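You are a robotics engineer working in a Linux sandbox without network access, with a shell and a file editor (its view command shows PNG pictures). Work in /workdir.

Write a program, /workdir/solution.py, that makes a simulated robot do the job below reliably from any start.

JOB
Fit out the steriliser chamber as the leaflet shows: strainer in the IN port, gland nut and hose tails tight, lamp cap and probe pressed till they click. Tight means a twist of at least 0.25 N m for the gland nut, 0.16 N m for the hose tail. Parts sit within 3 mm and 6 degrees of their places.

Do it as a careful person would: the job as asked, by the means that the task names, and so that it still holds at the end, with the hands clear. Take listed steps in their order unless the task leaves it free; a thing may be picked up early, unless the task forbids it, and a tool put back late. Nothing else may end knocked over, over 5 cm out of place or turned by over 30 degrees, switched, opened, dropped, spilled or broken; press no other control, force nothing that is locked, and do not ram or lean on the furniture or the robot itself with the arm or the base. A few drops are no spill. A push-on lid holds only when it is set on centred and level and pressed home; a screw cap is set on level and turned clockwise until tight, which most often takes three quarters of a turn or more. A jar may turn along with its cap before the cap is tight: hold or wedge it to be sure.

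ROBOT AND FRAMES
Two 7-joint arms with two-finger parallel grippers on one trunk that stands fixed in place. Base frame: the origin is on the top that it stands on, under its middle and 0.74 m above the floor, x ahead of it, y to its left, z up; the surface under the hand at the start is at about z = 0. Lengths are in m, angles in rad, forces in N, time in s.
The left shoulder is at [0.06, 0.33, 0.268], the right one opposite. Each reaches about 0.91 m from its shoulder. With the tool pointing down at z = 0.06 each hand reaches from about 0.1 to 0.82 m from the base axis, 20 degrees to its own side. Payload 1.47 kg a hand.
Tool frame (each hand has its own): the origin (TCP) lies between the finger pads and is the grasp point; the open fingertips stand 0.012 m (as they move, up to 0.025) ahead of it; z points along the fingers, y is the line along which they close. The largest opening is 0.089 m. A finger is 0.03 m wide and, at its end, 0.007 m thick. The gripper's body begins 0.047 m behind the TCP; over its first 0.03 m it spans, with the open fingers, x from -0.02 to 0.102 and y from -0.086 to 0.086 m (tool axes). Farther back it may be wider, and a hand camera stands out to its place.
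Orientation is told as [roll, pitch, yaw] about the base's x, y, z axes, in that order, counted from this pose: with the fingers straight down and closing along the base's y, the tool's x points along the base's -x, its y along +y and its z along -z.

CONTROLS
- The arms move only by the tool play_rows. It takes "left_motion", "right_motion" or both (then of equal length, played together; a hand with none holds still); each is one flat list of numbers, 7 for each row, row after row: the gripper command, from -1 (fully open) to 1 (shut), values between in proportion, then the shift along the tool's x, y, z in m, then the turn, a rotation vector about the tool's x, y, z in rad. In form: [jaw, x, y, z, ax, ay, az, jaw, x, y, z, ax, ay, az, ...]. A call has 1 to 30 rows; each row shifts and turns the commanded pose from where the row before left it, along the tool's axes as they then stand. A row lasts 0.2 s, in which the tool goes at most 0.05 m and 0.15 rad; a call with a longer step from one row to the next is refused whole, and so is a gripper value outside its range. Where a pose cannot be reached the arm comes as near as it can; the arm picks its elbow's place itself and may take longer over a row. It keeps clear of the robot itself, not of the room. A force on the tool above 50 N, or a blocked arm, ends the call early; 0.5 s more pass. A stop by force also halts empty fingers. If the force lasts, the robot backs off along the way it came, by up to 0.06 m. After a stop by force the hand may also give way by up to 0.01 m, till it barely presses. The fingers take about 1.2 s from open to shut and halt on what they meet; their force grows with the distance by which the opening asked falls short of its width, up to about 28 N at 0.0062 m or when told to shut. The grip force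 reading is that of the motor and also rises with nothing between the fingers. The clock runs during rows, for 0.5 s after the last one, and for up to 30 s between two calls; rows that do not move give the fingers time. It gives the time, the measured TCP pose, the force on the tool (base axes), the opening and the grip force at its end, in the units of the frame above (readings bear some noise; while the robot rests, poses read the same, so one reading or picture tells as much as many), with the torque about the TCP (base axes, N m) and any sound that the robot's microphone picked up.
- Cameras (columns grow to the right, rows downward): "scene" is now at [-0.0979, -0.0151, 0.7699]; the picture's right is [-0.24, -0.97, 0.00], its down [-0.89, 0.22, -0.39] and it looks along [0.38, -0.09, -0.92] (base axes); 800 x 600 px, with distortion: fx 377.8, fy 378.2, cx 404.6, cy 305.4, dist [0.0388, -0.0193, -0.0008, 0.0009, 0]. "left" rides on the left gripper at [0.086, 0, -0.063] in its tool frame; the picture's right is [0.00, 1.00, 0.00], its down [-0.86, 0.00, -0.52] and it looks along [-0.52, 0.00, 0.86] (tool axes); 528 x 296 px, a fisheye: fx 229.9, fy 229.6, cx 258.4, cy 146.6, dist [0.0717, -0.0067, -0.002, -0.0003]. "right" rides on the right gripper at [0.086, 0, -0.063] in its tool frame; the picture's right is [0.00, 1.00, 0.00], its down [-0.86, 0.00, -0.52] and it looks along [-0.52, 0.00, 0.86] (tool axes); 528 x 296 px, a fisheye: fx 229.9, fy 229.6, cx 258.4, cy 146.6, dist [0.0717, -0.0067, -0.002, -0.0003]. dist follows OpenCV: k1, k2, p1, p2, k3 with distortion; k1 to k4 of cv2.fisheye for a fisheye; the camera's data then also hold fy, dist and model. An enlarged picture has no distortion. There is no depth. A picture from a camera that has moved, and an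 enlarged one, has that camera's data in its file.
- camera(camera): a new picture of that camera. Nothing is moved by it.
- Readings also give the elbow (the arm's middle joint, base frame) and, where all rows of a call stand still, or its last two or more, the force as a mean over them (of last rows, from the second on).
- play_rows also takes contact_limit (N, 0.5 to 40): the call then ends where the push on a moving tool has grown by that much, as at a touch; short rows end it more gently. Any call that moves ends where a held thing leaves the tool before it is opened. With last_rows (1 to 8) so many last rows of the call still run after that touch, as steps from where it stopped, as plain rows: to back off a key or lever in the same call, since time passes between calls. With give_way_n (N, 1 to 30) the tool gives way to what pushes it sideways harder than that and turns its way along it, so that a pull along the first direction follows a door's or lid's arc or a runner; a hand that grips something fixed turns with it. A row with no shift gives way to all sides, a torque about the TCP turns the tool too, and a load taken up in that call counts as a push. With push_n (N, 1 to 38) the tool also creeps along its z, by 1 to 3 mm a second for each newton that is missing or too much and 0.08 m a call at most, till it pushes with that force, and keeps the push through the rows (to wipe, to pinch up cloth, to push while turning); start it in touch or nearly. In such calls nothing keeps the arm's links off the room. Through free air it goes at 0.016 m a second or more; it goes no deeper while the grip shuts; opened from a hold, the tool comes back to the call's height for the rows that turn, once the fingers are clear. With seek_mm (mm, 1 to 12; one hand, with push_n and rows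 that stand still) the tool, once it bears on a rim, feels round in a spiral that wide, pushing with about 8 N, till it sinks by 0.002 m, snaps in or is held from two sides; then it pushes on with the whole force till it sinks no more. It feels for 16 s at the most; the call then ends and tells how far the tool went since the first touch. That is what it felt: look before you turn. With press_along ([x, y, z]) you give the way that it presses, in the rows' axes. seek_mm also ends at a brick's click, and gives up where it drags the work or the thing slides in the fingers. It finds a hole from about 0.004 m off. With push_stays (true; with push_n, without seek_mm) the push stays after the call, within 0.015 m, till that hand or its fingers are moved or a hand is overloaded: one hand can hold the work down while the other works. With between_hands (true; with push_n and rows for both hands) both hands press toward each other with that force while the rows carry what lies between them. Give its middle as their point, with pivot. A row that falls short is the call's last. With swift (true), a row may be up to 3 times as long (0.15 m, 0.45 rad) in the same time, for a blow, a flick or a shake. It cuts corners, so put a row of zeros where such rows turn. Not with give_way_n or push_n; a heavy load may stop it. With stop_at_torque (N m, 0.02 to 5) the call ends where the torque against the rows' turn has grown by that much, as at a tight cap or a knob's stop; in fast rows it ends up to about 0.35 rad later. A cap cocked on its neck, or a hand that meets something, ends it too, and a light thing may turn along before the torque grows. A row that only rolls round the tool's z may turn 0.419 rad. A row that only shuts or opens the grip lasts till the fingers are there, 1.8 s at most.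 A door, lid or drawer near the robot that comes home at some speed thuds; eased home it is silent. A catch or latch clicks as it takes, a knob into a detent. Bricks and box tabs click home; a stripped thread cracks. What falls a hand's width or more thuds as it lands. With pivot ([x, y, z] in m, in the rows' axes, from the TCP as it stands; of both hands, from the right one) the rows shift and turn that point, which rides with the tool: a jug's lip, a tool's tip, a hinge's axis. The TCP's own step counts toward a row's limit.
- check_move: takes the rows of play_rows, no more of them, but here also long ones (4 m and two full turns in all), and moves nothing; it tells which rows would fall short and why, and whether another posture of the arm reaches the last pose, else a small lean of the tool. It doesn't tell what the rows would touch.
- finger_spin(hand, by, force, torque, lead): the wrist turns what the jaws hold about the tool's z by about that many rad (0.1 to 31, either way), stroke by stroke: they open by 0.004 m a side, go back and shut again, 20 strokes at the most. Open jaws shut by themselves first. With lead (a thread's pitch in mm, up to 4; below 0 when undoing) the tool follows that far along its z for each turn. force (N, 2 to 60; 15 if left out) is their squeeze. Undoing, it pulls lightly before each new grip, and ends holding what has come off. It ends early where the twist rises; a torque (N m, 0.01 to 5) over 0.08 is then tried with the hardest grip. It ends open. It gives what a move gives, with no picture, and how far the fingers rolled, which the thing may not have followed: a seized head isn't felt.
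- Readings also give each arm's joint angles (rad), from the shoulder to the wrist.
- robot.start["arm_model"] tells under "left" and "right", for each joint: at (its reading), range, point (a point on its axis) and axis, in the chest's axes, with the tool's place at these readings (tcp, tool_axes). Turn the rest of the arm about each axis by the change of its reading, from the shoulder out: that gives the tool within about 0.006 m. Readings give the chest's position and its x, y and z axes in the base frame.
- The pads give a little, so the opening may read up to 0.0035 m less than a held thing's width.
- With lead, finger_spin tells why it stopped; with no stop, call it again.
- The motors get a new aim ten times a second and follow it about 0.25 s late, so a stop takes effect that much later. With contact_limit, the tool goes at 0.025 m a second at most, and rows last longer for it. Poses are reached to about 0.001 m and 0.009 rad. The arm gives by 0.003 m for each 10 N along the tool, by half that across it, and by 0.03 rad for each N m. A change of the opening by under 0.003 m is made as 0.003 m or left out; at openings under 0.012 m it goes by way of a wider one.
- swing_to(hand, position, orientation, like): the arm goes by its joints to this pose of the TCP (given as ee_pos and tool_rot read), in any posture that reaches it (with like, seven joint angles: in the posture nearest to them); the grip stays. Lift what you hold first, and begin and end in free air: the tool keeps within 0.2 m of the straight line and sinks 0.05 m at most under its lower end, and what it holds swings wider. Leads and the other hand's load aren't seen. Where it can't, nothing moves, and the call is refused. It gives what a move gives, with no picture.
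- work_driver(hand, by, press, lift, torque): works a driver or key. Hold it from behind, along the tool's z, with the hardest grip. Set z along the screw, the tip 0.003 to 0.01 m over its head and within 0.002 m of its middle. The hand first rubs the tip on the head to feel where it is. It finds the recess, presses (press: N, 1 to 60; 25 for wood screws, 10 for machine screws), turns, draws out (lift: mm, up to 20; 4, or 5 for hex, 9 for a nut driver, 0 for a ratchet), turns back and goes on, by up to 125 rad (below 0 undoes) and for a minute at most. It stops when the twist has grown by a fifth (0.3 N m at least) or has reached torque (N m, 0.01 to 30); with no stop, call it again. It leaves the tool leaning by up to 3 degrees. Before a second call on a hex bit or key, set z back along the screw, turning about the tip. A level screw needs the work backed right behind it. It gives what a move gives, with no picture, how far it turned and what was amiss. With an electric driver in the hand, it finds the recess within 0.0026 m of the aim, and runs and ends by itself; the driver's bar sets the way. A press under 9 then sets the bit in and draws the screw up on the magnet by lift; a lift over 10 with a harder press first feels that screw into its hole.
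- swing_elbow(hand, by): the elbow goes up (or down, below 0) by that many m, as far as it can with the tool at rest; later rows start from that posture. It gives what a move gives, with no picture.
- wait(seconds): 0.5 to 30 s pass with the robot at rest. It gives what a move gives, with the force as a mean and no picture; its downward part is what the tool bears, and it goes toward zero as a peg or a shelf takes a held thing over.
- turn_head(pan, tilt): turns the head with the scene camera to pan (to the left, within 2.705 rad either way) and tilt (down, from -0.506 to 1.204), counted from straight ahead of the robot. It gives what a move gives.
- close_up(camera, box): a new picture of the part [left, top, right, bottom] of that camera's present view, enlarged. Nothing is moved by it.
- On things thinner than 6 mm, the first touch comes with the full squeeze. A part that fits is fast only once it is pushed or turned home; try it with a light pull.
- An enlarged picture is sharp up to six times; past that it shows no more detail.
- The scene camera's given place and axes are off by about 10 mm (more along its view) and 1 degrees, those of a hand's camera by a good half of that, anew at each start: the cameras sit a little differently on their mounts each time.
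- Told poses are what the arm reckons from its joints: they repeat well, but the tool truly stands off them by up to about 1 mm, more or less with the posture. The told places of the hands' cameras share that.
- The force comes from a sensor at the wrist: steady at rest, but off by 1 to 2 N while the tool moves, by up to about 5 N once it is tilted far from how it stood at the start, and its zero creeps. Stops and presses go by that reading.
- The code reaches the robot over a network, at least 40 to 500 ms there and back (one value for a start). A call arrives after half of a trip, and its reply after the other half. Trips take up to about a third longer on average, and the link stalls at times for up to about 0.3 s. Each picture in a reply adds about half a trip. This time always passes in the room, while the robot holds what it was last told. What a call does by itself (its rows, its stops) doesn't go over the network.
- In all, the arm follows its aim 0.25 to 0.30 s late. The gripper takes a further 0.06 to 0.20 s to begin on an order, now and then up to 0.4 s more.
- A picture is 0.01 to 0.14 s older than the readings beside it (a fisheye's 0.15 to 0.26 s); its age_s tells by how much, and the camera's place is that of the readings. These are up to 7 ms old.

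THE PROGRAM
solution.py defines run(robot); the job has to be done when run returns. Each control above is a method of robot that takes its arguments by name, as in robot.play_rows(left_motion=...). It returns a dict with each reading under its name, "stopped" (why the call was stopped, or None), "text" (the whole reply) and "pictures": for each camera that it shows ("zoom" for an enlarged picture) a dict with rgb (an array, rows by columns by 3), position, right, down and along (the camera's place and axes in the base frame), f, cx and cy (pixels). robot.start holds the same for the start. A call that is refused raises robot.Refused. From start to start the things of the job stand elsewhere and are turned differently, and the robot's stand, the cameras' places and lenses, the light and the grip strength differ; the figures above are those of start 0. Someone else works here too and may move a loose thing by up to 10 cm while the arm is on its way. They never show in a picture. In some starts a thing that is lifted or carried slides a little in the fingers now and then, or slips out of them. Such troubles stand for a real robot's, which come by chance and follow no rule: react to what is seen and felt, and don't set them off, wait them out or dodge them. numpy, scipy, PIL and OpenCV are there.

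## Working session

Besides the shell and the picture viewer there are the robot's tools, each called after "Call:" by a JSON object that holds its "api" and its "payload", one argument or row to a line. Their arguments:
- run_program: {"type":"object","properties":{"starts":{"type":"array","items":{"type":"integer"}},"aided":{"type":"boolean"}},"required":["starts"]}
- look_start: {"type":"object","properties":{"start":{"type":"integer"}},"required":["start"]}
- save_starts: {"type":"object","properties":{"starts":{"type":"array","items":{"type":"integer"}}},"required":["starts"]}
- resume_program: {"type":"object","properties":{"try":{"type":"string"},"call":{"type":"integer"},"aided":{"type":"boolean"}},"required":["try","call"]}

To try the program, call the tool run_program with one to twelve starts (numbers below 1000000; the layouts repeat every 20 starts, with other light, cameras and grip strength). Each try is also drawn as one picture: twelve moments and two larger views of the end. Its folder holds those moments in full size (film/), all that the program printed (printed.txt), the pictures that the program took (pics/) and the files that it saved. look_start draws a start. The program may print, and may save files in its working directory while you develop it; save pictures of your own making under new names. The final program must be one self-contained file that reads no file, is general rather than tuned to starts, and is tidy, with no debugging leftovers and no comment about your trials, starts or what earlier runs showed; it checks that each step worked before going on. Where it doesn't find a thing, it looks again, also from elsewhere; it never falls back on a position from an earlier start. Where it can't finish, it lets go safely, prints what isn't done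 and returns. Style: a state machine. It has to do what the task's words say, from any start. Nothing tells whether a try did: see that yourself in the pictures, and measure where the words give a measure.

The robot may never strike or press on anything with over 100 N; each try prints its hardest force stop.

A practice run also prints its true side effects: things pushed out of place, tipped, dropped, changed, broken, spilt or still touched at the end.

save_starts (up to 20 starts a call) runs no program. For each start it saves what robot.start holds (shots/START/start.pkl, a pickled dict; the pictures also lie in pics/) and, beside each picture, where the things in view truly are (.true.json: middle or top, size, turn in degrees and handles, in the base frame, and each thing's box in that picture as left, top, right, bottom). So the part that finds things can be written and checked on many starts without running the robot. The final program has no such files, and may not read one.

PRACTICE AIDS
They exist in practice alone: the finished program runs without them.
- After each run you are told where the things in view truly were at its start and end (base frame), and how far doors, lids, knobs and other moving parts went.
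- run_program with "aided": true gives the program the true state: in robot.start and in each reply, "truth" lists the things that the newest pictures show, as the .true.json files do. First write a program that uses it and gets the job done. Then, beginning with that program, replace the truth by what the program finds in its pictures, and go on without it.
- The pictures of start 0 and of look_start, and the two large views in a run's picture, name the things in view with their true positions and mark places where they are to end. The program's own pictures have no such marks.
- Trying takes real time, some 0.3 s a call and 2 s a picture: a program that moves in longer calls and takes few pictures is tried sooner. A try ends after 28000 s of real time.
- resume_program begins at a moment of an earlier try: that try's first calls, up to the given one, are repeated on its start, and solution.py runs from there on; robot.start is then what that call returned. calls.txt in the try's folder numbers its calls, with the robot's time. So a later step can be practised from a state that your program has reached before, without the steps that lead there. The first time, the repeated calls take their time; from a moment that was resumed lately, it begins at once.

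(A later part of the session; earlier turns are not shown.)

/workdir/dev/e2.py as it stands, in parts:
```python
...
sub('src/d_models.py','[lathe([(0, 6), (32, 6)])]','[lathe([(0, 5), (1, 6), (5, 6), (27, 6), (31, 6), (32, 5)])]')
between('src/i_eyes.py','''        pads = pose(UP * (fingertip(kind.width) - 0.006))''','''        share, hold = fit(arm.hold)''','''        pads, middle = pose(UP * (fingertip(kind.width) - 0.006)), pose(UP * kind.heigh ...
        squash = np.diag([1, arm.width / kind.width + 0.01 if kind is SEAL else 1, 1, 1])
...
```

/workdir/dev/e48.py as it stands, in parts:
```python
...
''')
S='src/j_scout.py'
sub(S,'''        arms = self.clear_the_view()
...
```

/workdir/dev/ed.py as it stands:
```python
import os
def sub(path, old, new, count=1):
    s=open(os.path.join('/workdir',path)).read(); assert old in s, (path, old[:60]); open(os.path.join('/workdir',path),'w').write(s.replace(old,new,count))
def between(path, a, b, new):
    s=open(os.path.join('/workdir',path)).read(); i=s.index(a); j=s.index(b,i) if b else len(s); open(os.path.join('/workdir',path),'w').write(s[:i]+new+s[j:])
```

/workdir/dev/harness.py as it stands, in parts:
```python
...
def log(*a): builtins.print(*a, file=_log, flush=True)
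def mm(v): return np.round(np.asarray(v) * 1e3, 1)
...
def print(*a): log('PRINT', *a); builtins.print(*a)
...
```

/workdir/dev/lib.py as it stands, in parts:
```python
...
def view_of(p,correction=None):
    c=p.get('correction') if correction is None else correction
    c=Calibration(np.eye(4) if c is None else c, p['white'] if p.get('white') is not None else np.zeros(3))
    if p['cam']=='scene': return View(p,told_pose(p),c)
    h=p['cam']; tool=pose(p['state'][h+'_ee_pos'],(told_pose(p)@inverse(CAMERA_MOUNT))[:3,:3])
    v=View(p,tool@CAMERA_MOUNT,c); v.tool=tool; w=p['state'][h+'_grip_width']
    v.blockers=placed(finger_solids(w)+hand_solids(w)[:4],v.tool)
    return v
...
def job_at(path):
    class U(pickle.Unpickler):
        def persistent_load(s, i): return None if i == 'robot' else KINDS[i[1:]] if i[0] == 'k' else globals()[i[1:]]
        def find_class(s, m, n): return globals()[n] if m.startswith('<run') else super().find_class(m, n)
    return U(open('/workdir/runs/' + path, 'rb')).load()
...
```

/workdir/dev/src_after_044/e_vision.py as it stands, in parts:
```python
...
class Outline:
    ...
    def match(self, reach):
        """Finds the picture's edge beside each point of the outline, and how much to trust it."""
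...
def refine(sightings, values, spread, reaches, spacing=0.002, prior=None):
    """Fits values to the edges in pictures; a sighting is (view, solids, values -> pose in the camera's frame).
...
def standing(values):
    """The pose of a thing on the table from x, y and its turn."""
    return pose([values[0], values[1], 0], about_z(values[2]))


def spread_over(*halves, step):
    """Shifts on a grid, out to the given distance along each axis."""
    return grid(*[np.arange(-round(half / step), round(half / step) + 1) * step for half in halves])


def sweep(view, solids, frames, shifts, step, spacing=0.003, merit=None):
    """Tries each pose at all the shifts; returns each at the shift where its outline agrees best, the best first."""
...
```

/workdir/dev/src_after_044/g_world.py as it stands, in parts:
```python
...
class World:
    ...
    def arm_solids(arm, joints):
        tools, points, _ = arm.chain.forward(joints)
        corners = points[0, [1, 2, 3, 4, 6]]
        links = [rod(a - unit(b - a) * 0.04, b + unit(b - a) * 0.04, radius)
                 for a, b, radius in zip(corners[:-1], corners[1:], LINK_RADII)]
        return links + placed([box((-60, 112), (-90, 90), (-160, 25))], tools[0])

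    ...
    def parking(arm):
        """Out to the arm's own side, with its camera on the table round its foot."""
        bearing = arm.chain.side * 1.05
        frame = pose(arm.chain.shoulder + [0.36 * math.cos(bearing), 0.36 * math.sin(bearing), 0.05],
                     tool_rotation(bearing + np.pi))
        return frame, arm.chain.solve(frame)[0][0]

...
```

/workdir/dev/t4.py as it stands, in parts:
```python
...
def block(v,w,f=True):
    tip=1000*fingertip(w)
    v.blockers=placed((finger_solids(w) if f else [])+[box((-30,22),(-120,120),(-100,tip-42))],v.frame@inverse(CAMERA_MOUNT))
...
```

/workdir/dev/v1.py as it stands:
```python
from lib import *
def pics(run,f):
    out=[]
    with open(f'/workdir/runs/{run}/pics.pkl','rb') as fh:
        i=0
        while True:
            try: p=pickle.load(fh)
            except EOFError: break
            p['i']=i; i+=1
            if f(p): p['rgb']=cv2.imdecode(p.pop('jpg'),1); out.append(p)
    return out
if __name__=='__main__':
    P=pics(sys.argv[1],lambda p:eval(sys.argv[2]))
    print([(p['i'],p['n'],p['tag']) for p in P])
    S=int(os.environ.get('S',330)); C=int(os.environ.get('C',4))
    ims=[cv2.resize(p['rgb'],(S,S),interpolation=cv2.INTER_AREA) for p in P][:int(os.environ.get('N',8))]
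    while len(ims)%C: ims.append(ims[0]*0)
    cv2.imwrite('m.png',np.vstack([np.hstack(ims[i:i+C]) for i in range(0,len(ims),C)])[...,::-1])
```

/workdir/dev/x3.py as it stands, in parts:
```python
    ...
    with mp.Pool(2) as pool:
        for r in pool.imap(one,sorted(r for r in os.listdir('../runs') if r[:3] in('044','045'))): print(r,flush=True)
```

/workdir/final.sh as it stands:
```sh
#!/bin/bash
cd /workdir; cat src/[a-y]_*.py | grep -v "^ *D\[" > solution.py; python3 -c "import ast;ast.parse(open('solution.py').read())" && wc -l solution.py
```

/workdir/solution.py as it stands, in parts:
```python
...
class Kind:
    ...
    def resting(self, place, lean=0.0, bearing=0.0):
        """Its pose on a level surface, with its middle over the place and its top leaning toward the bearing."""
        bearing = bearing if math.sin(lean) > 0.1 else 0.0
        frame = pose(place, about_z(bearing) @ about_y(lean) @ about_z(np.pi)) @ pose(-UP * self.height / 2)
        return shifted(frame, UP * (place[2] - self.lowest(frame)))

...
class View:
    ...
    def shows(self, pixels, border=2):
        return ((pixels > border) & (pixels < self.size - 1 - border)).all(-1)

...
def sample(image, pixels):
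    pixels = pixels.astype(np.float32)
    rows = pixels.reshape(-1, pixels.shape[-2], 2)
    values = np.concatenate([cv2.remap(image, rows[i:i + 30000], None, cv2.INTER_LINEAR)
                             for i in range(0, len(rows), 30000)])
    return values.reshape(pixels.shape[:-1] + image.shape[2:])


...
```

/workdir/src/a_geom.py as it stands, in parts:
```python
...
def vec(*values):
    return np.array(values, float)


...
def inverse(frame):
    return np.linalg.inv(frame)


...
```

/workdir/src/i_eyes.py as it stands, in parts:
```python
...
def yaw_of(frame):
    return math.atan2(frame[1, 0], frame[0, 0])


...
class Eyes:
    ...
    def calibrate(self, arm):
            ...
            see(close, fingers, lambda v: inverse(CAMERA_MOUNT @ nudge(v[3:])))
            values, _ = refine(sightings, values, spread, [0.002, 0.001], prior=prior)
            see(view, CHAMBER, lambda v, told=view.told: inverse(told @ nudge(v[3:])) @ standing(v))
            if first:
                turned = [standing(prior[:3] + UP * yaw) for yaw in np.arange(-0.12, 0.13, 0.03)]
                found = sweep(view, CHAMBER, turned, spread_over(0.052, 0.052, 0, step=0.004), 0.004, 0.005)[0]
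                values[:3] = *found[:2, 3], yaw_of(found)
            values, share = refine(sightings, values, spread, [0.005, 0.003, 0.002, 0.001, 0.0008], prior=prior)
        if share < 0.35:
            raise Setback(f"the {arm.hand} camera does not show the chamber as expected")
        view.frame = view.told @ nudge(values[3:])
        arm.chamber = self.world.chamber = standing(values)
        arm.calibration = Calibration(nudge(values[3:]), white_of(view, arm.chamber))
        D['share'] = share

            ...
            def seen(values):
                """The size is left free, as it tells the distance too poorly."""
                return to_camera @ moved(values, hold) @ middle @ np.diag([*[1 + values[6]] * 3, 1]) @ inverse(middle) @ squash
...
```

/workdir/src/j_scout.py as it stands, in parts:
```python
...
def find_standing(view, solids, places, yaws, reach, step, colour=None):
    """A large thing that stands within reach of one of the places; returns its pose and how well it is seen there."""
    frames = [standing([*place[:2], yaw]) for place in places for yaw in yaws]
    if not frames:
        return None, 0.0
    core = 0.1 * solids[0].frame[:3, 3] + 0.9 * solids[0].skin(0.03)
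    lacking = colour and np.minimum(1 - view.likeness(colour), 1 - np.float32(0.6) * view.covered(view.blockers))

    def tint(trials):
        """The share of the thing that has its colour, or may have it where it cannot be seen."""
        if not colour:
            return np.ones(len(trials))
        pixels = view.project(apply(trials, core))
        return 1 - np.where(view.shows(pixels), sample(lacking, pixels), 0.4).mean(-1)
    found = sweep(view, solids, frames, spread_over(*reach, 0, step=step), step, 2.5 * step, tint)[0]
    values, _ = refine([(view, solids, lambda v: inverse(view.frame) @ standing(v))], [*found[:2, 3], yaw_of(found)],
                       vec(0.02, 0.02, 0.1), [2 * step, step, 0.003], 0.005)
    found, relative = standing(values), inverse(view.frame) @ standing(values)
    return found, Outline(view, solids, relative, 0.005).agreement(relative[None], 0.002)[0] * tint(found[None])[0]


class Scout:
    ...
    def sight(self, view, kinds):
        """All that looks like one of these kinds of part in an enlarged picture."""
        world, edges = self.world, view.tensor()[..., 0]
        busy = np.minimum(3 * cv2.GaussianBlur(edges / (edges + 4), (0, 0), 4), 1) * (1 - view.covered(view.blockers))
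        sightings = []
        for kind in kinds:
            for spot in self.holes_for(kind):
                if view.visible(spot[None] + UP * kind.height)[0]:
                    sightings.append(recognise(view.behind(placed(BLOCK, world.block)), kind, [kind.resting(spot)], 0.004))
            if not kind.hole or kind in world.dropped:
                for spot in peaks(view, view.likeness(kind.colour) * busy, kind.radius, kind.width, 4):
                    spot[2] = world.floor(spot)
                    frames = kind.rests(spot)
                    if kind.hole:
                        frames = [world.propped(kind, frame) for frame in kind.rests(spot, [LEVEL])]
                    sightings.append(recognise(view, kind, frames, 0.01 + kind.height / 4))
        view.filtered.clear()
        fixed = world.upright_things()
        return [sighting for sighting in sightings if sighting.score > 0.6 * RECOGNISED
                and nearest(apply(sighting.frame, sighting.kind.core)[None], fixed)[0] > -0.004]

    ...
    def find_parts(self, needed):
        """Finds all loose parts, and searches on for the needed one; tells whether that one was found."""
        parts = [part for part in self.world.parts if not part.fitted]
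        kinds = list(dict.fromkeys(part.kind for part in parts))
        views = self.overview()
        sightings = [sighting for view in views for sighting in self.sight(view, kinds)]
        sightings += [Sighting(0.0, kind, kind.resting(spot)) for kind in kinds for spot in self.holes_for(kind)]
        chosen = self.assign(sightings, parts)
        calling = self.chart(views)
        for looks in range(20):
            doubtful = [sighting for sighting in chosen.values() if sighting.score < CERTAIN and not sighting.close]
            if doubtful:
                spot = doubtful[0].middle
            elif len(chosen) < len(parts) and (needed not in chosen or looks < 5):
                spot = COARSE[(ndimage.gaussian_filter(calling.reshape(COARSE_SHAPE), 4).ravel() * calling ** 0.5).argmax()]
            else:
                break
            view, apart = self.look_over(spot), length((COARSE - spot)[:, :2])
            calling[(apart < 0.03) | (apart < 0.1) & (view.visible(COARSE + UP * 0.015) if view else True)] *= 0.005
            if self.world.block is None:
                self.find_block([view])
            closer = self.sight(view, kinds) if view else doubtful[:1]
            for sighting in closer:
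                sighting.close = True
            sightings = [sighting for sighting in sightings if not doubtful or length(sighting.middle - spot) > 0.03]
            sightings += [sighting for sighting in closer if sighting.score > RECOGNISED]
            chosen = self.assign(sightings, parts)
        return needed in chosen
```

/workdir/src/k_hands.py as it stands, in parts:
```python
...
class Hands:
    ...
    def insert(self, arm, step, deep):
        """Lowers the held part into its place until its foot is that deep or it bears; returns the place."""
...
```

View /workdir/dev/m.png

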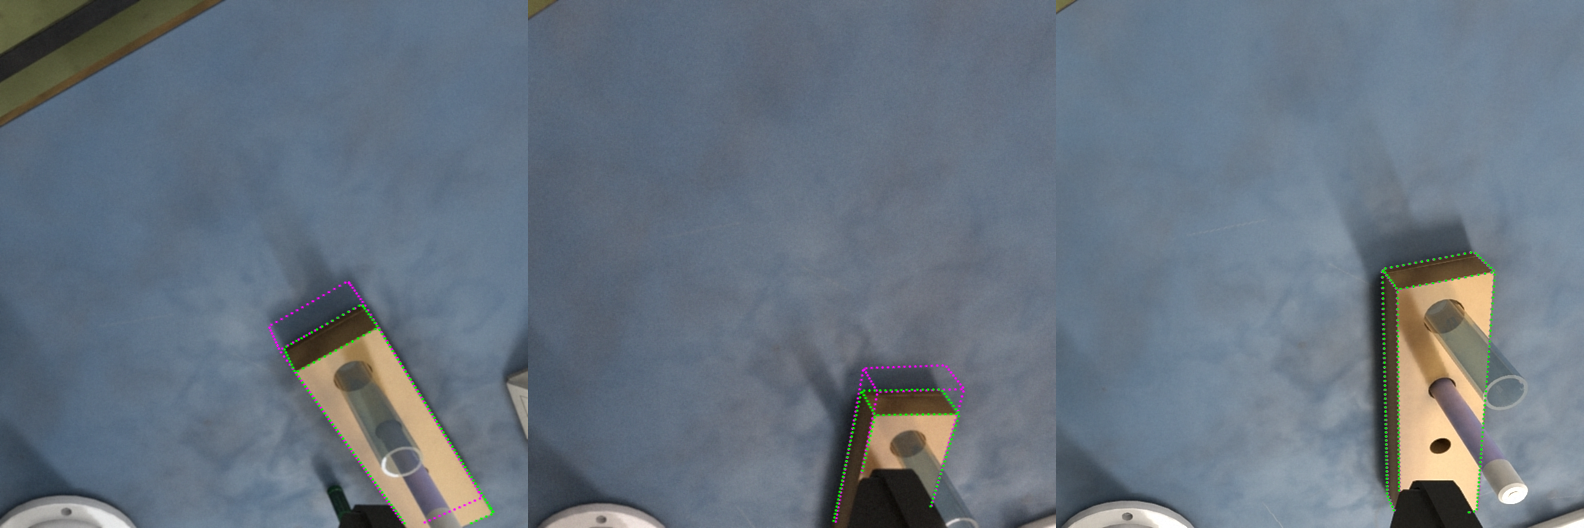

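```bash
cd /workdir; python3 - <<'E'
import sys; sys.path.insert(0,'dev')
from ed import *
sub('src/j_scout.py','''step, 2.5 * step, tint)[0]
''','''step, 2.5 * step, tint)[0]
    found = sweep(view, solids, [found], spread_over(0.04, 0.04, 0, step=step), step, 2.5 * step, tint)[0]
''')
sub('dev/x3.py',"if r[:3] in('044','045'))","if r[:3] in('044','045') and r[-2:] in ('38','50','56','58','21','35','51','37','80','49'))")
E
cd dev; timeout 400 python3 x3.py; cat > x6.py <<'E'
from v1 import *
for run in sys.argv[1:]:
    cps=sorted((f for f in os.listdir('../runs/'+run) if f.endswith('find_parts.pkl')),key=lambda f:int(f.split('_')[1]))
    j=job_at(run+'/'+cps[0]); w=j.world; sc=j.scout
    P=pics(run,lambda p:'overview' in p['tag'])[:13]
    it=iter(P)
    j.rig.look=lambda *a: view_of(next(it))
    for a in j.rig.arms: a.look=j.rig.look; a.grip=lambda o:None
    w.park=lambda a:None
    sc.clear_the_view=lambda:[s for a in j.rig.arms for s in w.arm_solids(a,w.parking(a)[1])[:4]]
    def lo(spot): print('look_over',mm(spot)); return None
    sc.look_over=lo
    w.block=None
    print(run,sc.find_parts(j.part), mm(w.block[:2,3]), [(q.kind.name[-4:],q.frame is not None and mm(q.middle).round().tolist()) for q in w.parts])
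E
timeout 170 python3 x6.py 045_start50 044_start38
```

```text
044_start21 leaf 0.81 cham 0.59 carton 0.67 [ 633. -480.] | 0.66/1(2s) 0.14/494(0s) 0.26/1(0s) 0.09/960(1s) 0.10/916(0s)
044_start35 leaf 0.76 cham 0.54 carton 0.67 [ 636. -478.] | 0.65/2(2s) 0.00/656(1s) 0.23/2(1s) 0.11/963(1s) 0.12/905(0s)
044_start37 leaf 0.84 cham 0.59 carton 0.70 [ 581. -631.] | 0.73/3(2s) 0.08/466(1s) 0.13/464(1s) -- --
044_start38 leaf 0.87 cham 0.55 carton 0.67 [ 580. -432.] | 0.41/2(1s) -- 0.39/21(1s) 0.15/1029(1s) 0.08/1025(0s)
045_start49 leaf 0.83 cham 0.59 carton 0.66 [ 630. -631.] | 0.68/3(2s) 0.06/505(1s) 0.12/473(1s) 0.02/719(1s) --
045_start50 leaf 0.76 cham 0.53 carton 0.64 [ 630. -379.] | 0.34/2(3s) 0.10/463(1s) 0.49/0(1s) 0.15/1034(1s) 0.05/974(0s)
045_start51 leaf 0.61 cham 0.46 carton 0.70 [ 587. -581.] | 0.64/7(2s) 0.09/367(1s) 0.06/99(1s) -- --
045_start56 leaf 0.83 cham 0.56 carton 0.64 [ 630. -380.] | 0.61/2(2s) 0.09/463(1s) 0.31/1(1s) 0.15/931(1s) 0.11/870(1s)
045_start58 leaf 0.92 cham 0.59 carton 0.68 [ 583. -430.] | 0.43/1(2s) -- 0.49/1(1s) 0.13/985(0s) 0.08/1030(0s)
045_start80 leaf 0.81 cham 0.59 carton 0.71 [ 583. -531.] | 0.72/1(2s) -- 0.09/98(1s) -- --
045_start50 True [326.  371.9] [('eeve', [349.0, 443.0, 56.0]), ('seal', [443.0, 125.0, 4.0]), (' nut', [121.0, -194.0, 11.0]), ('lamp', [333.0, 391.0, 65.0]), (' cap', [241.0, -327.0, 16.0]), ('iner', [513.0, 268.0, 16.0]), ('tail', [281.0, -80.0, 16.0]), ('tail', [137.0, -83.0, 16.0]), ('robe', [191.0, 102.0, 9.0])]
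look_over [327. 300.   0.]
look_over [ 615. -726.    0.]
044_start38 True [328.3 338. ] [('eeve', [315.0, 412.0, 56.0]), ('seal', [244.0, 196.0, 4.0]), (' nut', [381.0, -170.0, 11.0]), ('lamp', [324.0, 358.0, 65.0]), (' cap', [90.0, -112.0, 16.0]), ('iner', [274.0, 290.0, 16.0]), ('tail', [159.0, -108.0, 16.0]), ('tail', [209.0, -255.0, 16.0]), ('robe', [252.0, -124.0, 9.0])]
```

```bash
cd /workdir; python3 - <<'E'
import sys; sys.path.insert(0,'dev')
from ed import *
between('src/j_scout.py','''    found = sweep(view, solids, frames, spread_over(*reach''','''    return found, Outline''','''    for halves in (reach, (0.04, 0.04)):
        found = sweep(view, solids, frames, spread_over(*halves, 0, step=step), step, 2.5 * step, tint)[0]
        values, _ = refine([(view, solids, lambda v: inverse(view.frame) @ standing(v))], [*found[:2, 3], yaw_of(found)],
                           vec(0.02, 0.02, 0.1), [2 * step, step, 0.003], 0.005)
        frames = [standing(values)]
    found, relative = frames[0], inverse(view.frame) @ frames[0]
''')
E
sed -n 15,50p src/j_scout.py; cd dev; timeout 500 python3 x3.py
```

```text
    chart = ndimage.gaussian_filter(chart, size / 3 / CELL)
    tops = np.flatnonzero((chart == ndimage.maximum_filter(chart, int(size / CELL) | 1)) & (chart > 0.06))
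    return TABLE[tops[np.argsort(-chart.flat[tops])[:count]]]


def patches(view, colour, height, size, count):
    """The places where most of a colour shows that is not part of some known thing."""
    known = cv2.dilate(view.covered(view.blockers), np.ones((15, 15)))
    return peaks(view, view.likeness(colour) * (1 - known), height, size, count)


def find_standing(view, solids, places, yaws, reach, step, colour=None):
    """A large thing that stands within reach of one of the places; returns its pose and how well it is seen there."""
    frames = [standing([*place[:2], yaw]) for place in places for yaw in yaws]
    if not frames:
        return None, 0.0
    core = 0.1 * solids[0].frame[:3, 3] + 0.9 * solids[0].skin(0.03)
    lacking = colour and np.minimum(1 - view.likeness(colour), 1 - np.float32(0.6) * view.covered(view.blockers))

    def tint(trials):
        """The share of the thing that has its colour, or may have it where it cannot be seen."""
        if not colour:
            return np.ones(len(trials))
        pixels = view.project(apply(trials, core))
        return 1 - np.where(view.shows(pixels), sample(lacking, pixels), 0.4).mean(-1)
    for halves in (reach, (0.04, 0.04)):
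        found = sweep(view, solids, frames, spread_over(*halves, 0, step=step), step, 2.5 * step, tint)[0]
        values, _ = refine([(view, solids, lambda v: inverse(view.frame) @ standing(v))], [*found[:2, 3], yaw_of(found)],
                           vec(0.02, 0.02, 0.1), [2 * step, step, 0.003], 0.005)
        frames = [standing(values)]
    found, relative = frames[0], inverse(view.frame) @ frames[0]
    return found, Outline(view, solids, relative, 0.005).agreement(relative[None], 0.002)[0] * tint(found[None])[0]


class Scout:
    """Finds the things on the table, with the scene camera and, where that is not enough, with the hands' cameras."""
044_start21 leaf 0.81 cham 0.59 carton 0.67 [ 633. -480.] | 0.66/1(2s) 0.11/484(1s) 0.26/1(1s) 0.09/957(1s) 0.10/915(1s)
044_start35 leaf 0.78 cham 0.54 carton 0.67 [ 636. -478.] | 0.65/2(2s) 0.06/596(1s) 0.22/3(1s) 0.11/963(1s) 0.12/905(0s)
044_start37 leaf 0.84 cham 0.59 carton 0.71 [ 581. -631.] | 0.73/3(2s) 0.08/466(1s) 0.13/464(1s) -- --
044_start38 leaf 0.87 cham 0.55 carton 0.67 [ 580. -432.] | 0.41/2(2s) -- 0.51/0(1s) 0.15/1029(1s) 0.08/1025(1s)
045_start49 leaf 0.83 cham 0.59 carton 0.66 [ 630. -631.] | 0.68/3(2s) 0.06/505(1s) 0.12/473(1s) 0.02/718(0s) --
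045_start50 leaf 0.76 cham 0.53 carton 0.64 [ 630. -379.] | 0.34/2(2s) 0.10/464(1s) 0.49/0(1s) 0.14/1037(1s) 0.06/971(1s)
045_start51 leaf 0.61 cham 0.46 carton 0.70 [ 587. -581.] | 0.64/7(1s) 0.09/367(1s) 0.07/99(2s) -- --
045_start56 leaf 0.82 cham 0.56 carton 0.64 [ 630. -380.] | 0.61/2(2s) 0.09/469(1s) 0.31/1(1s) 0.13/947(2s) 0.08/872(1s)
045_start58 leaf 0.92 cham 0.59 carton 0.68 [ 583. -430.] | 0.43/1(2s) -- 0.49/1(1s) 0.10/998(1s) 0.08/1030(1s)
045_start80 leaf 0.81 cham 0.59 carton 0.71 [ 583. -531.] | 0.72/1(2s) -- 0.09/98(1s) -- --
```

```bash
cd /workdir; for s in 80 44 47 51 52 54 56; do echo == $s; grep -n -B6 "^PRINT [A-Z_]*:" runs/045_start$s/log.txt | grep -v "pic \|check_move" | cut -c1-250; done
```

```text
== 80
96-  # 85 176.6 play_ r (25, [0.0, 0.0, 75.0], [0.0, 0.0, 0.0]) {'contact_limit': 4.0} p [164.2, 12.0, 26.8] [0.0, 0.005, -2.616] F [-0.3, 0.7, -0.1] T [-0.11, -0.04, 0.0] w 0.0535 0.1 right joints allow a turn about the tool's z of: [2.269, -3.84]
97-  # 86 177.8 play_ r (1, [0.0, 0.0, 0.0], [0.0, 0.0, 0.0])  p [164.2, 12.0, 26.7] [0.0, 0.005, -2.616] F [-0.2, 0.7, 0.0] T [-0.1, -0.03, -0.01] w 0.0403 0.1 right joints allow a turn about the tool's z of: [2.269, -3.84]
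98-  # 87 179.6 play_ r (9, [0.0, 0.0, 6.0], [0.0, 0.0, 0.0]) {'contact_limit': 2.5} p [164.3, 12.1, 24.3] [0.0, 0.004, -2.616] F [0.0, 0.6, 0.5] T [-0.1, 0.0, 0.0] w 0.0403 0.2 right joints allow a turn about the tool's z of: [2.269, -3.84] | stoppe
99-  # 88 180.4 play_ r (1, [0.0, 0.0, -1.2], [0.0, 0.0, 0.0])  p [164.5, 12.2, 25.0] [0.0, 0.005, -2.616] F [0.1, 0.4, 0.0] T [-0.06, 0.01, -0.01] w 0.0403 0.1 right joints allow a turn about the tool's z of: [2.269, -3.84]
100-  # 89 181.6 play_ r (1, [0.0, 0.0, 0.0], [0.0, 0.0, 0.0])  p [164.5, 12.2, 25.2] [0.0, 0.005, -2.616] F [0.0, 0.5, 0.5] T [-0.08, 0.0, 0.0] w 0.0195 0.1 right joints allow a turn about the tool's z of: [2.269, -3.84]
101-  # 90 183.7 play_ r (7, [0.0, 0.0, -75.9], [0.0, 0.0, 0.0])  p [163.7, 12.0, 101.1] [0.0, 0.005, -2.616] F [-0.1, 0.5, 0.2] T [-0.07, -0.01, -0.01] w 0.0195 0.0 right joints allow a turn about the tool's z of: [2.443, -3.84]
102:PRINT TAKE: the sleeve seal is not in the hand
== 44
472-  # 406 783.3 swing r   p [388.3, -340.2, 97.9] [0.004, -0.551, -0.854] F [-0.6, 0.0, -0.6] T [-0.03, -0.09, 0.03] w 0.0521 0.1 
474-LOCATE hose tail True 0.55 [ 412.4 -367.8   16. ] err None None [ 90. 131.]
475-  # 409 786.0 play_ r (1, [-0.3, -0.7, 0.2], [-0.0, -0.0, -0.0])  p [388.6, -340.7, 97.9] [0.002, -0.552, -0.852] F [-0.2, 0.0, -0.2] T [-0.02, -0.02, 0.01] w 0.0521 0.1 right joints allow a turn about the tool's z of: [4.887, -1.92]
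476-  # 410 791.7 play_ r (25, [7.9, 0.0, 72.8], [0.0, 0.0, 0.0]) {'contact_limit': 4.0} p [409.0, -364.1, 32.3] [0.002, -0.549, -0.852] F [-0.5, 0.1, -0.4] T [-0.05, -0.07, 0.02] w 0.0521 0.0 right joints allow a turn about the tool's z of: [3.84, -
477-  # 411 793.2 play_ r (1, [0.0, 0.0, 0.0], [0.0, 0.0, 0.0])  p [409.0, -364.0, 32.3] [0.002, -0.549, -0.852] F [-0.5, 0.1, -0.3] T [-0.03, -0.06, 0.02] w 0.0232 0.1 right joints allow a turn about the tool's z of: [3.84, -2.269]
478:PRINT TAKE: the fingers did not close on the hose tail
== 47
495-  # 415 856.9 play_ r (1, [0.0, 0.0, 0.0], [0.0, 0.0, 0.0])  p [359.5, -403.8, 78.0] [0.0, 1.021, 1.571] F [0.2, -0.8, -0.1] T [0.04, 0.03, -0.03] w 0.0515 0.0 right joints allow a turn about the tool's z of: [0.175, -5.76]
497-  # 417 858.8 play_ r (4, [85.2, 0.0, -52.3], [0.0, 0.0, 0.0])  p [359.6, -404.1, 177.7] [0.0, 1.02, 1.573] F [0.4, -0.7, -0.4] T [0.0, 0.03, -0.05] w 0.0515 0.1 right joints allow a turn about the tool's z of: [0.524, -5.585]
498-  # 418 860.8 swing r   p [360.7, -419.5, 102.4] [0.0, 0.002, 0.258] F [-0.1, -0.6, -0.2] T [0.05, -0.01, 0.0] w 0.0515 0.0 
500-LOCATE hose tail False 0.06 [ 360.5 -419.8   23. ] err None None [0. 0.]
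501:PRINT TAKE: the hose tail is not where it was
== 51
84-  # 74 164.5 swing r   p [382.9, -211.1, 288.5] [-0.004, -0.005, 2.953] F [0.3, -0.1, 0.1] T [-0.01, 0.04, 0.01] w 0.0528 0.2 
85-  # 75 166.9 swing r   p [187.6, -291.4, 94.9] [0.002, -0.62, 3.138] F [-0.2, 0.1, 0.1] T [-0.04, -0.02, 0.03] w 0.0528 0.2 
87-LOCATE sleeve seal True 0.93 [ 150.4 -288.3    4. ] err None None [0. 0.]
88-  # 78 169.5 play_ r (1, [2.1, -3.0, -1.5], [-0.0, 0.0, -0.0])  p [190.0, -287.8, 94.8] [0.002, -0.62, 3.138] F [-0.1, 0.4, 0.3] T [-0.07, -0.03, 0.05] w 0.0528 0.0 right joints allow a turn about the tool's z of: [3.142, -4.538]
89-  # 79 175.2 play_ r (25, [8.7, 0.0, 72.2], [0.0, 0.0, 0.0]) {'contact_limit': 4.0} p [169.2, -287.8, 57.9] [0.002, -0.62, 3.138] F [-0.3, 0.3, 0.1] T [-0.06, -0.04, 0.05] w 0.0528 0.1 right joints allow a turn about the tool's z of: [0.0, -1.047]
90:PRINT TAKE: the right hand fell short of the sleeve seal
--
183-  # 153 325.6 swing r   p [399.5, -99.8, 101.3] [0.0, -0.002, -3.142] F [0.5, 0.4, 0.3] T [-0.06, 0.06, 0.0] w 0.07 0.2 
185-LOCATE gland nut True 0.95 [ 398.5 -102.2   11. ] err None None [0. 0.]
186-  # 156 328.4 play_ r (1, [-1.3, 2.7, -0.0], [0.0, 0.0, 0.0])  p [398.0, -102.1, 101.2] [0.0, -0.002, 3.141] F [0.0, 0.6, 0.2] T [-0.1, 0.0, 0.01] w 0.07 0.1 right joints allow a turn about the tool's z of: [2.443, -3.665]
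187-  # 157 334.3 play_ r (26, [0.0, 0.0, 75.0], [0.0, 0.0, 0.0]) {'contact_limit': 4.0} p [398.5, -102.9, 26.0] [0.0, -0.002, 3.141] F [0.1, 0.2, 0.0] T [-0.04, 0.0, 0.01] w 0.07 0.0 right joints allow a turn about the tool's z of: [2.618, -4.363]
188-  # 158 335.8 play_ r (1, [0.0, 0.0, 0.0], [0.0, 0.0, 0.0])  p [398.4, -103.0, 25.9] [0.0, -0.002, 3.141] F [0.2, 0.3, 0.2] T [-0.07, 0.02, 0.01] w 0.0408 0.1 right joints allow a turn about the tool's z of: [2.618, -4.363]
189:PRINT TAKE: the fingers did not close on the gland nut
--
294-  # 251 544.5 play_ r (1, [0.0, 0.0, 0.0], [0.0, 0.0, 0.0])  p [319.2, -120.5, 173.8] [0.0, -0.003, -1.655] F [0.1, 0.4, -0.3] T [-0.08, -0.02, -0.01] w 0.0348 0.0 right joints allow a turn about the tool's z of: [4.712, -3.142]
295-  # 251 swing_to REFUSED it found no way there; nothing moved
296-  # 252 546.2 swing r   p [348.4, -141.0, 287.3] [-0.005, -0.009, -1.723] F [0.5, 0.7, 0.4] T [-0.12, 0.05, -0.01] w 0.0348 0.0 
297-  # 252 swing_to REFUSED it found no way there; nothing moved
298-  # 253 548.0 swing r   p [343.6, 12.3, 385.7] [0.003, 0.002, -0.996] F [0.2, 0.6, 0.0] T [-0.1, 0.01, -0.01] w 0.0348 0.1 
299-  # 253 swing_to REFUSED it found no way there; nothing moved
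300:PRINT TAKE: no free way for the right arm
== 52
64-LOCATE quartz sleeve True 0.6 [381.8 189.4  56. ] err None None [0. 0.]
65-  # 61 137.2 play_ l (1, [1.4, -1.3, -0.0], [0.0, 0.0, -0.0])  p [381.9, 189.9, 195.4] [0.002, 0.0, 1.307] F [-0.5, 0.1, 0.3] T [-0.01, -0.08, 0.0] w 0.0416 0.1 left joints allow a turn about the tool's z of: [1.745, -5.236]
66-  # 62 143.1 play_ l (26, [0.0, 0.0, 75.0], [0.0, 0.0, 0.0]) {'contact_limit': 4.0} p [382.1, 189.9, 120.2] [0.004, 0.0, 1.309] F [-0.3, 0.1, 0.5] T [-0.02, -0.05, 0.0] w 0.0416 0.1 left joints allow a turn about the tool's z of: [1.745, -5.236]
67-  # 63 145.2 play_ l (1, [0.0, 0.0, 0.0], [0.0, 0.0, 0.0])  p [382.2, 189.9, 120.2] [0.002, 0.0, 1.309] F [-0.3, 0.1, 0.5] T [-0.02, -0.05, -0.01] w 0.0212 24.9 left joints allow a turn about the tool's z of: [1.745, -5.236]
68-  # 64 146.7 play_ l (7, [0.0, 0.0, -75.0], [0.0, 0.0, 0.0])  p [381.8, 189.4, 168.3] [-0.003, 0.0, 1.307] F [-0.1, 0.3, -0.2] T [-0.05, -0.02, -0.01] w 0.0124 0.0 left joints allow a turn about the tool's z of: [1.745, -5.236] | stopped in row 5 
69:PRINT TAKE: the left hand stopped in row 5 (left hand): the held thing left the tool; the commanded pose is now the measured one
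== 54
480-PLAN hose tail right tilt 1.82 cost 1.8 fits False take [155.6  33.   30.5] put [142.8 100.   30.5]
481-STATE take tail call 408 time 855.6 real 3529 cpu 160 MB 400
482-  # 409 866.1 play_ r (1, [0.0, 0.0, 0.0], [0.0, 0.0, 0.0])  p [320.0, 10.2, 149.4] [0.002, 0.0, -0.979] F [-0.6, 0.8, 0.8] T [-0.11, -0.09, 0.01] w 0.0526 0.0 right joints allow a turn about the tool's z of: [4.189, -1.745]
483-  # 410 868.1 swing r   p [163.0, 19.7, 103.9] [-0.003, 0.246, -1.046] F [-1.1, 0.7, 0.6] T [-0.11, -0.16, -0.01] w 0.0526 0.1 
485-LOCATE hose tail False 0.05 [147.   47.9  16. ] err None None [ 90. 120.]
486:PRINT TAKE: the hose tail is not where it was
== 56
249-  # 213 441.3 play_ l (2, [0.0, 0.0, 40.0], [0.0, 0.0, 0.0])  p [428.9, -60.4, 107.7] [-0.002, 0.0, 2.616] F [-0.3, -0.3, 0.0] T [0.06, -0.04, 0.02] w 0.0475 0.0 left joints allow a turn about the tool's z of: [4.014, -3.316]
251-LOCATE lamp cap True 0.55 [429.  -58.9  15.5] err None None [0. 0.]
252-  # 216 443.9 play_ l (1, [-0.1, -0.8, 0.0], [0.0, 0.0, 0.0])  p [428.9, -59.2, 107.7] [-0.002, 0.0, 2.616] F [-0.5, 0.0, -0.6] T [0.01, -0.06, 0.01] w 0.0475 0.1 left joints allow a turn about the tool's z of: [4.014, -3.316]
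253-  # 217 449.6 play_ l (25, [0.0, 0.0, 75.0], [0.0, 0.0, 0.0]) {'contact_limit': 4.0} p [429.3, -59.2, 32.9] [-0.002, 0.0, 2.616] F [-0.2, 0.0, -0.6] T [0.02, -0.02, 0.01] w 0.0475 0.1 left joints allow a turn about the tool's z of: [4.014, -3.491
254-  # 218 450.8 play_ l (1, [0.0, 0.0, 0.0], [0.0, 0.0, 0.0])  p [429.3, -59.2, 32.8] [-0.002, 0.0, 2.616] F [-0.5, 0.0, -0.5] T [0.01, -0.06, 0.0] w 0.0187 0.0 left joints allow a turn about the tool's z of: [4.014, -3.491]
255:PRINT TAKE: the fingers did not close on the lamp cap
```

```bash
cd /workdir; for s in 51 54; do grep "INSPECT sleeve seal\|EASED\|INSPECT gland" runs/045_start$s/log.txt | cut -c1-160; done; python3 - <<'E'
import glob,re,collections
L=collections.defaultdict(list)
for f in sorted(glob.glob('/workdir/runs/04[45]*/log.txt')):
    run=f.split('/')[-2][2:]
    for l in open(f):
        m=re.match(r'LOCATE (.*?) (True|False) ([-\d.]+)',l)
        if m and m[2]=='True': L['LOC '+m[1]].append((float(m[3]),run))
        m=re.match(r'INSPECT (\D*?) ([-\d.]+) ([-\d.]+) (False)?',l)
        if m:
            sc=float(m[2])+(0.25 if m[1] in('quartz sleeve','purple lamp') else min(0.6*float(m[3]),0.3))
            L['INS '+m[1]].append((round(sc,2),run))
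        m=re.match(r'CAL (\w+) ([\d.]+)',l)
        if m: L['CAL'].append((float(m[2]),run))
        m=re.match(r'MEASURE (\D*?) ([\d.]+)',l)
        if m: L['MEA '+m[1]].append((float(m[2]),run))
for k in sorted(L): v=sorted(L[k]); print(k,len(v),'med',v[len(v)//2][0],v[:3])
E
grep -h -A12 "hose tail is not where" runs/045_start47/log.txt runs/045_start54/log.txt | grep -c . ; for s in 80 44 47 51 52 54 56; do echo == $s; awk '/^PRINT TAKE/{f=1;print} f&&/^ASSIGN/{a=$0} f&&/^PLAN/{print a;f=0}' runs/045_start$s/log.txt | cut -c1-200; done
```

```text
INSPECT sleeve seal 0.63 0.94 (array([0. , 0.8, 7.1]), array([  23., -121.])) true None
EASED 118.5
INSPECT sleeve seal 0.58 0.73 (array([-0.4, -0.6,  1.6]), array([   2., -110.])) true None
INSPECT gland nut 0.6 0.35 (array([-0.5, -0.3, -0.1]), array([ 0., 92.])) true None
INSPECT sleeve seal 0.6 0.95 (array([-0.7, -0. ,  8. ]), array([  33., -105.])) true None
EASED 118.5
INSPECT sleeve seal 0.64 0.67 (array([-0.4, -0.1, -0.6]), array([   0., -175.])) true None
INSPECT gland nut 0.56 1.0 (array([ 0.1, -0. ,  0.7]), array([  0., -52.])) true None
CAL 48 med 0.47 [(0.4, '4_start31'), (0.42, '4_start22'), (0.44, '4_start38')]
INS gland nut 26 med 0.87 [(0.79, '4_start37'), (0.79, '5_start52'), (0.81, '4_start22')]
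INS hose tail 47 med 0.78 [(0.67, '4_start31'), (0.72, '4_start22'), (0.72, '5_start56')]
INS inlet strainer 23 med 0.93 [(0.85, '5_start44'), (0.88, '5_start56'), (0.9, '4_start21')]
INS lamp cap 46 med 0.96 [(0.78, '4_start35'), (0.83, '4_start22'), (0.87, '5_start52')]
INS purple lamp 25 med 0.87 [(0.69, '4_start28'), (0.7, '5_start49'), (0.76, '4_start22')]
INS quartz sleeve 23 med 0.81 [(0.6, '4_start38'), (0.65, '4_start31'), (0.7, '5_start58')]
INS sleeve seal 46 med 0.94 [(0.84, '4_start22'), (0.84, '5_start53'), (0.85, '4_start22')]
INS temperature probe 50 med 0.95 [(0.0, '4_start23'), (0.0, '5_start45'), (0.0, '5_start53')]
LOC gland nut 33 med 0.79 [(0.67, '4_start38'), (0.68, '4_start26'), (0.7, '4_start22')]
LOC hose tail 126 med 0.54 [(0.3, '5_start58'), (0.31, '4_start31'), (0.31, '4_start34')]
LOC inlet strainer 28 med 0.64 [(0.44, '4_start39'), (0.58, '4_start26'), (0.58, '4_start34')]
LOC lamp cap 33 med 0.65 [(0.46, '4_start22'), (0.49, '5_start53'), (0.53, '4_start27')]
LOC purple lamp 23 med 0.74 [(0.62, '4_start37'), (0.62, '5_start52'), (0.67, '5_start49')]
LOC quartz sleeve 25 med 0.54 [(0.4, '5_start47'), (0.44, '4_start22'), (0.44, '4_start27')]
LOC sleeve seal 38 med 0.8 [(0.68, '4_start22'), (0.71, '4_start34'), (0.71, '4_start34')]
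LOC temperature probe 34 med 0.62 [(0.43, '4_start35'), (0.43, '4_start35'), (0.45, '4_start22')]
MEA gland nut 24 med 0.5 [(0.38, '4_start37'), (0.38, '5_start56'), (0.41, '4_start22')]
MEA hose tail 47 med 0.37 [(0.29, '4_start22'), (0.29, '4_start31'), (0.3, '4_start31')]
MEA inlet strainer 23 med 0.51 [(0.4, '5_start52'), (0.42, '5_start56'), (0.45, '4_start37')]
MEA lamp cap 24 med 0.63 [(0.54, '5_start52'), (0.55, '4_start37'), (0.56, '4_start38')]
MEA purple lamp 23 med 0.48 [(0.41, '4_start21'), (0.41, '4_start38'), (0.43, '4_start39')]
MEA quartz sleeve 25 med 0.31 [(0.2, '4_start22'), (0.24, '5_start45'), (0.25, '4_start22')]
MEA sleeve seal 23 med 0.57 [(0.48, '4_start22'), (0.53, '4_start31'), (0.53, '5_start53')]
MEA temperature probe 25 med 0.5 [(0.34, '4_start22'), (0.41, '4_start31'), (0.44, '4_start34')]
27
== 80
PRINT TAKE: the sleeve seal is not in the hand
ASSIGN seal:1.02@167,74 nut:1.17@182,-458 lamp:0.78@323,181 cap:0.93@290,-335 strainer:0.93@91,19 tail:0.65@334,-213 tail:0.53@191,-83 probe:0.72@416,342
== 44
PRINT TAKE: the fingers did not close on the hose tail
ASSIGN tail:0.34@499,-376 probe:0.59@192,75
== 47
PRINT TAKE: the hose tail is not where it was
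ASSIGN tail:0.70@417,-487 probe:0.69@338,264
== 51
PRINT TAKE: the right hand fell short of the sleeve seal
ASSIGN seal:0.96@148,-291 nut:0.98@400,-99 lamp:0.77@276,213 cap:0.90@394,-388 strainer:0.99@200,21 tail:0.62@214,-65 tail:0.56@219,-183 probe:0.65@399,106
PRINT TAKE: the fingers did not close on the gland nut
ASSIGN nut:1.04@424,-31 lamp:0.77@276,213 cap:0.90@394,-388 strainer:0.98@200,22 tail:0.64@214,-65 tail:0.55@219,-182 probe:0.64@399,106
PRINT TAKE: no free way for the right arm
ASSIGN lamp:0.77@276,213 cap:0.90@394,-388 strainer:0.99@200,22 tail:0.62@214,-65 tail:0.56@219,-182 probe:0.65@399,106
== 52
PRINT TAKE: the left hand stopped in row 5 (left hand): the held thing left the tool; the commanded pose is now the measured one
ASSIGN sleeve:0.67@381,191 seal:0.95@202,-309 nut:1.08@435,-293 lamp:0.80@352,144 cap:0.88@329,-249 strainer:0.93@510,78 tail:0.48@134,-457 tail:0.33@353,-577 probe:0.66@162,-160
== 54
PRINT TAKE: the hose tail is not where it was
ASSIGN tail:0.63@220,73 probe:0.53@267,103
== 56
PRINT TAKE: the fingers did not close on the lamp cap
ASSIGN cap:0.90@426,-144 strainer:1.00@453,239 tail:0.68@277,-193 tail:0.62@344,-78 probe:0.77@235,42
```

```bash
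cd /workdir; grep -h -B1 "LOCATE hose tail True 0.[23]" runs/045*/log.txt | cut -c1-120; grep -c "LOCATE hose tail True 0.[23]" runs/045*/log.txt; grep -n "LOCATE hose\|PLAN hose" runs/045_start58/log.txt | cut -c1-150
```

```text
  # pic 51 call 388 tail:approach>locate
LOCATE hose tail True 0.33 [ 161.7 -160.4   16. ] err None None [ 90. -85.]
--
  # pic 38 call 201 cap:approach>locate
LOCATE hose tail True 0.3 [ 159.4 -105.7   16. ] err None None [ 90. -22.]
runs/045_start44/log.txt:0
runs/045_start45/log.txt:0
runs/045_start47/log.txt:1
runs/045_start49/log.txt:0
runs/045_start50/log.txt:0
runs/045_start51/log.txt:0
runs/045_start52/log.txt:0
runs/045_start53/log.txt:0
runs/045_start54/log.txt:0
runs/045_start56/log.txt:0
runs/045_start58/log.txt:1
runs/045_start80/log.txt:0
235:LOCATE hose tail True 0.3 [ 159.4 -105.7   16. ] err None None [ 90. -22.]
297:PLAN hose tail left tilt -0.56 cost 2.6 fits False take [ 211.9 -247.4   28.9] put [ 347.1 -220.    30.8]
304:LOCATE hose tail True 0.45 [ 209.5 -252.5   16. ] err None None [90. 75.]
318:PLAN hose tail right tilt 0.0 cost 1.7 fits True take [ 360.2 -220.2   27.5] put [319.9 109.7  75.5]
327:LOCATE hose tail True 0.57 [ 362.8 -221.6   23. ] err None None [0. 0.]
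406:PLAN hose tail left tilt 1.02 cost 2.1 fits False take [ 163.9 -107.5   31.8] put [ 344.7 -215.9   27.8]
414:LOCATE hose tail True 0.63 [ 159.4 -106.1   16. ] err None None [ 90. -23.]
427:PLAN hose tail right tilt 0.0 cost 1.1 fits True take [ 360.5 -220.4   27.5] put [320.2 -50.3 109.5]
435:LOCATE hose tail True 0.59 [ 361.2 -222.    23. ] err None None [0. 0.]
```

```bash
cd /workdir; python3 - <<'E'
import sys; sys.path.insert(0,'dev')
from ed import *
sub('src/j_scout.py','[kind.resting(spot)], 0.004))','[kind.resting(spot)], 0.008))')
sub('src/i_eyes.py','if share < 0.35:','if share < 0.33:')
sub('src/j_scout.py','''        return 1 - np.where(view.shows(pixels), sample(lacking, pixels), 0.4).mean(-1)
''','''        return 1 - np.where(view.shows(pixels), sample(lacking, pixels), 0.4).mean(-1)

''')
sub('src/j_scout.py','''        """Finds all loose parts, and searches on for the needed one; tells whether that one was found."""
''','''        """Finds all loose parts, and searches on for the needed one; tells whether that one was found.

        Doubtful sightings get a closer look, and so do the block's holes if their parts are not seen."""
''')
E
cd dev; timeout 500 python3 x6.py 045_start50 045_start51 045_start58 044_start22 044_start39 045_start45; cd ..; ./final.sh; grep -n "D\[" solution.py; awk 'length>130{print FNR": "length}' solution.py; grep -n -i "start \|trial\|debug\|todo\|earlier run" solution.py | head; cd /tmp/chk && python3 -c "
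import importlib.util,sys
spec=importlib.util.spec_from_file_location('s','/workdir/solution.py'); m=importlib.util.module_from_spec(spec); sys.modules['s']=m; spec.loader.exec_module(m); print('ok', m.run)"
```

```text
045_start50 True [326.  371.9] [('eeve', [349.0, 443.0, 56.0]), ('seal', [443.0, 125.0, 4.0]), (' nut', [121.0, -194.0, 11.0]), ('lamp', [333.0, 391.0, 65.0]), (' cap', [241.0, -327.0, 16.0]), ('iner', [513.0, 268.0, 16.0]), ('tail', [281.0, -80.0, 16.0]), ('tail', [137.0, -83.0, 16.0]), ('robe', [191.0, 102.0, 9.0])]
look_over [212.6 -65.8  13.4]
045_start51 True [278.1 190.6] [('eeve', [268.0, 269.0, 56.0]), ('seal', [148.0, -291.0, 4.0]), (' nut', [400.0, -100.0, 11.0]), ('lamp', [276.0, 212.0, 65.0]), (' cap', [394.0, -388.0, 16.0]), ('iner', [198.0, 24.0, 16.0]), ('tail', [217.0, -183.0, 16.0]), ('tail', [213.0, -66.0, 13.0]), ('robe', [399.0, 106.0, 9.0])]
045_start58 True [326.1 338.9] [('eeve', [315.0, 413.0, 56.0]), ('seal', [243.0, 196.0, 4.0]), (' nut', [382.0, -169.0, 11.0]), ('lamp', [323.0, 358.0, 65.0]), (' cap', [90.0, -112.0, 16.0]), ('iner', [273.0, 290.0, 16.0]), ('tail', [210.0, -255.0, 16.0]), ('tail', [160.0, -108.0, 16.0]), ('robe', [253.0, -124.0, 9.0])]
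044_start22 True [270.8 172.4] [('eeve', [299.0, 241.0, 56.0]), ('seal', [92.0, -51.0, 4.0]), (' nut', [262.0, -226.0, 11.0]), ('lamp', [278.0, 190.0, 65.0]), (' cap', [168.0, -143.0, 16.0]), ('iner', [174.0, 113.0, 16.0]), ('tail', [293.0, -333.0, 16.0]), ('tail', [30.0, -93.0, 16.0]), ('robe', [121.0, 121.0, 9.0])]
look_over [ 351. -228.    0.]
look_over [342. -84.   0.]
look_over [72. -3.  0.]
look_over [378.  87.   0.]
look_over [  90. -372.    0.]
044_start39 True [327.3  51.5] [('eeve', [343.0, 124.0, 56.0]), ('seal', [227.0, -44.0, 4.0]), (' nut', [187.0, -534.0, 11.0]), ('lamp', [330.0, 70.0, 65.0]), (' cap', [318.0, -476.0, 16.0]), ('iner', [251.0, -110.0, 16.0]), ('tail', [152.0, -118.0, 16.0]), ('tail', [267.0, -189.0, 16.0]), ('robe', False)]
045_start45 True [237.5 128.5] [('eeve', [193.0, 189.0, 56.0]), ('seal', [334.0, -496.0, 4.0]), (' nut', [332.0, -324.0, 11.0]), ('lamp', [225.0, 144.0, 65.0]), (' cap', [173.0, -518.0, 16.0]), ('iner', [166.0, -22.0, 16.0]), ('tail', [182.0, -452.0, 16.0]), ('tail', [212.0, -332.0, 16.0]), ('robe', [354.0, 36.0, 9.0])]
2483 solution.py
116:        """A rough posture with the elbow up, to start the search from."""
262:    return Round(pose(start + along / 2, frame_along(along)), np.array([[-half, radius], [half, radius]]), np.zeros((0, 2)))
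692:        def misfit(trial):
693:            return np.concatenate([o.misfit(s[2](trial)) for o, s in zip(outlines, sightings)])
726:        trials = shifted(frame, shifts)
727:        scores = Outline(view, solids, to_camera @ frame, spacing).agreement(to_camera @ trials, step / 2)
729:            scores = scores + merit(trials)
730:        results.append((scores.max(), trials[scores.argmax()]))
1518:    def merit(trials):
1519:        return 0.4 * filled(view, kind, trials) - unusual(trials[0])
ok <function run at 0x7f8584f0e480>
```

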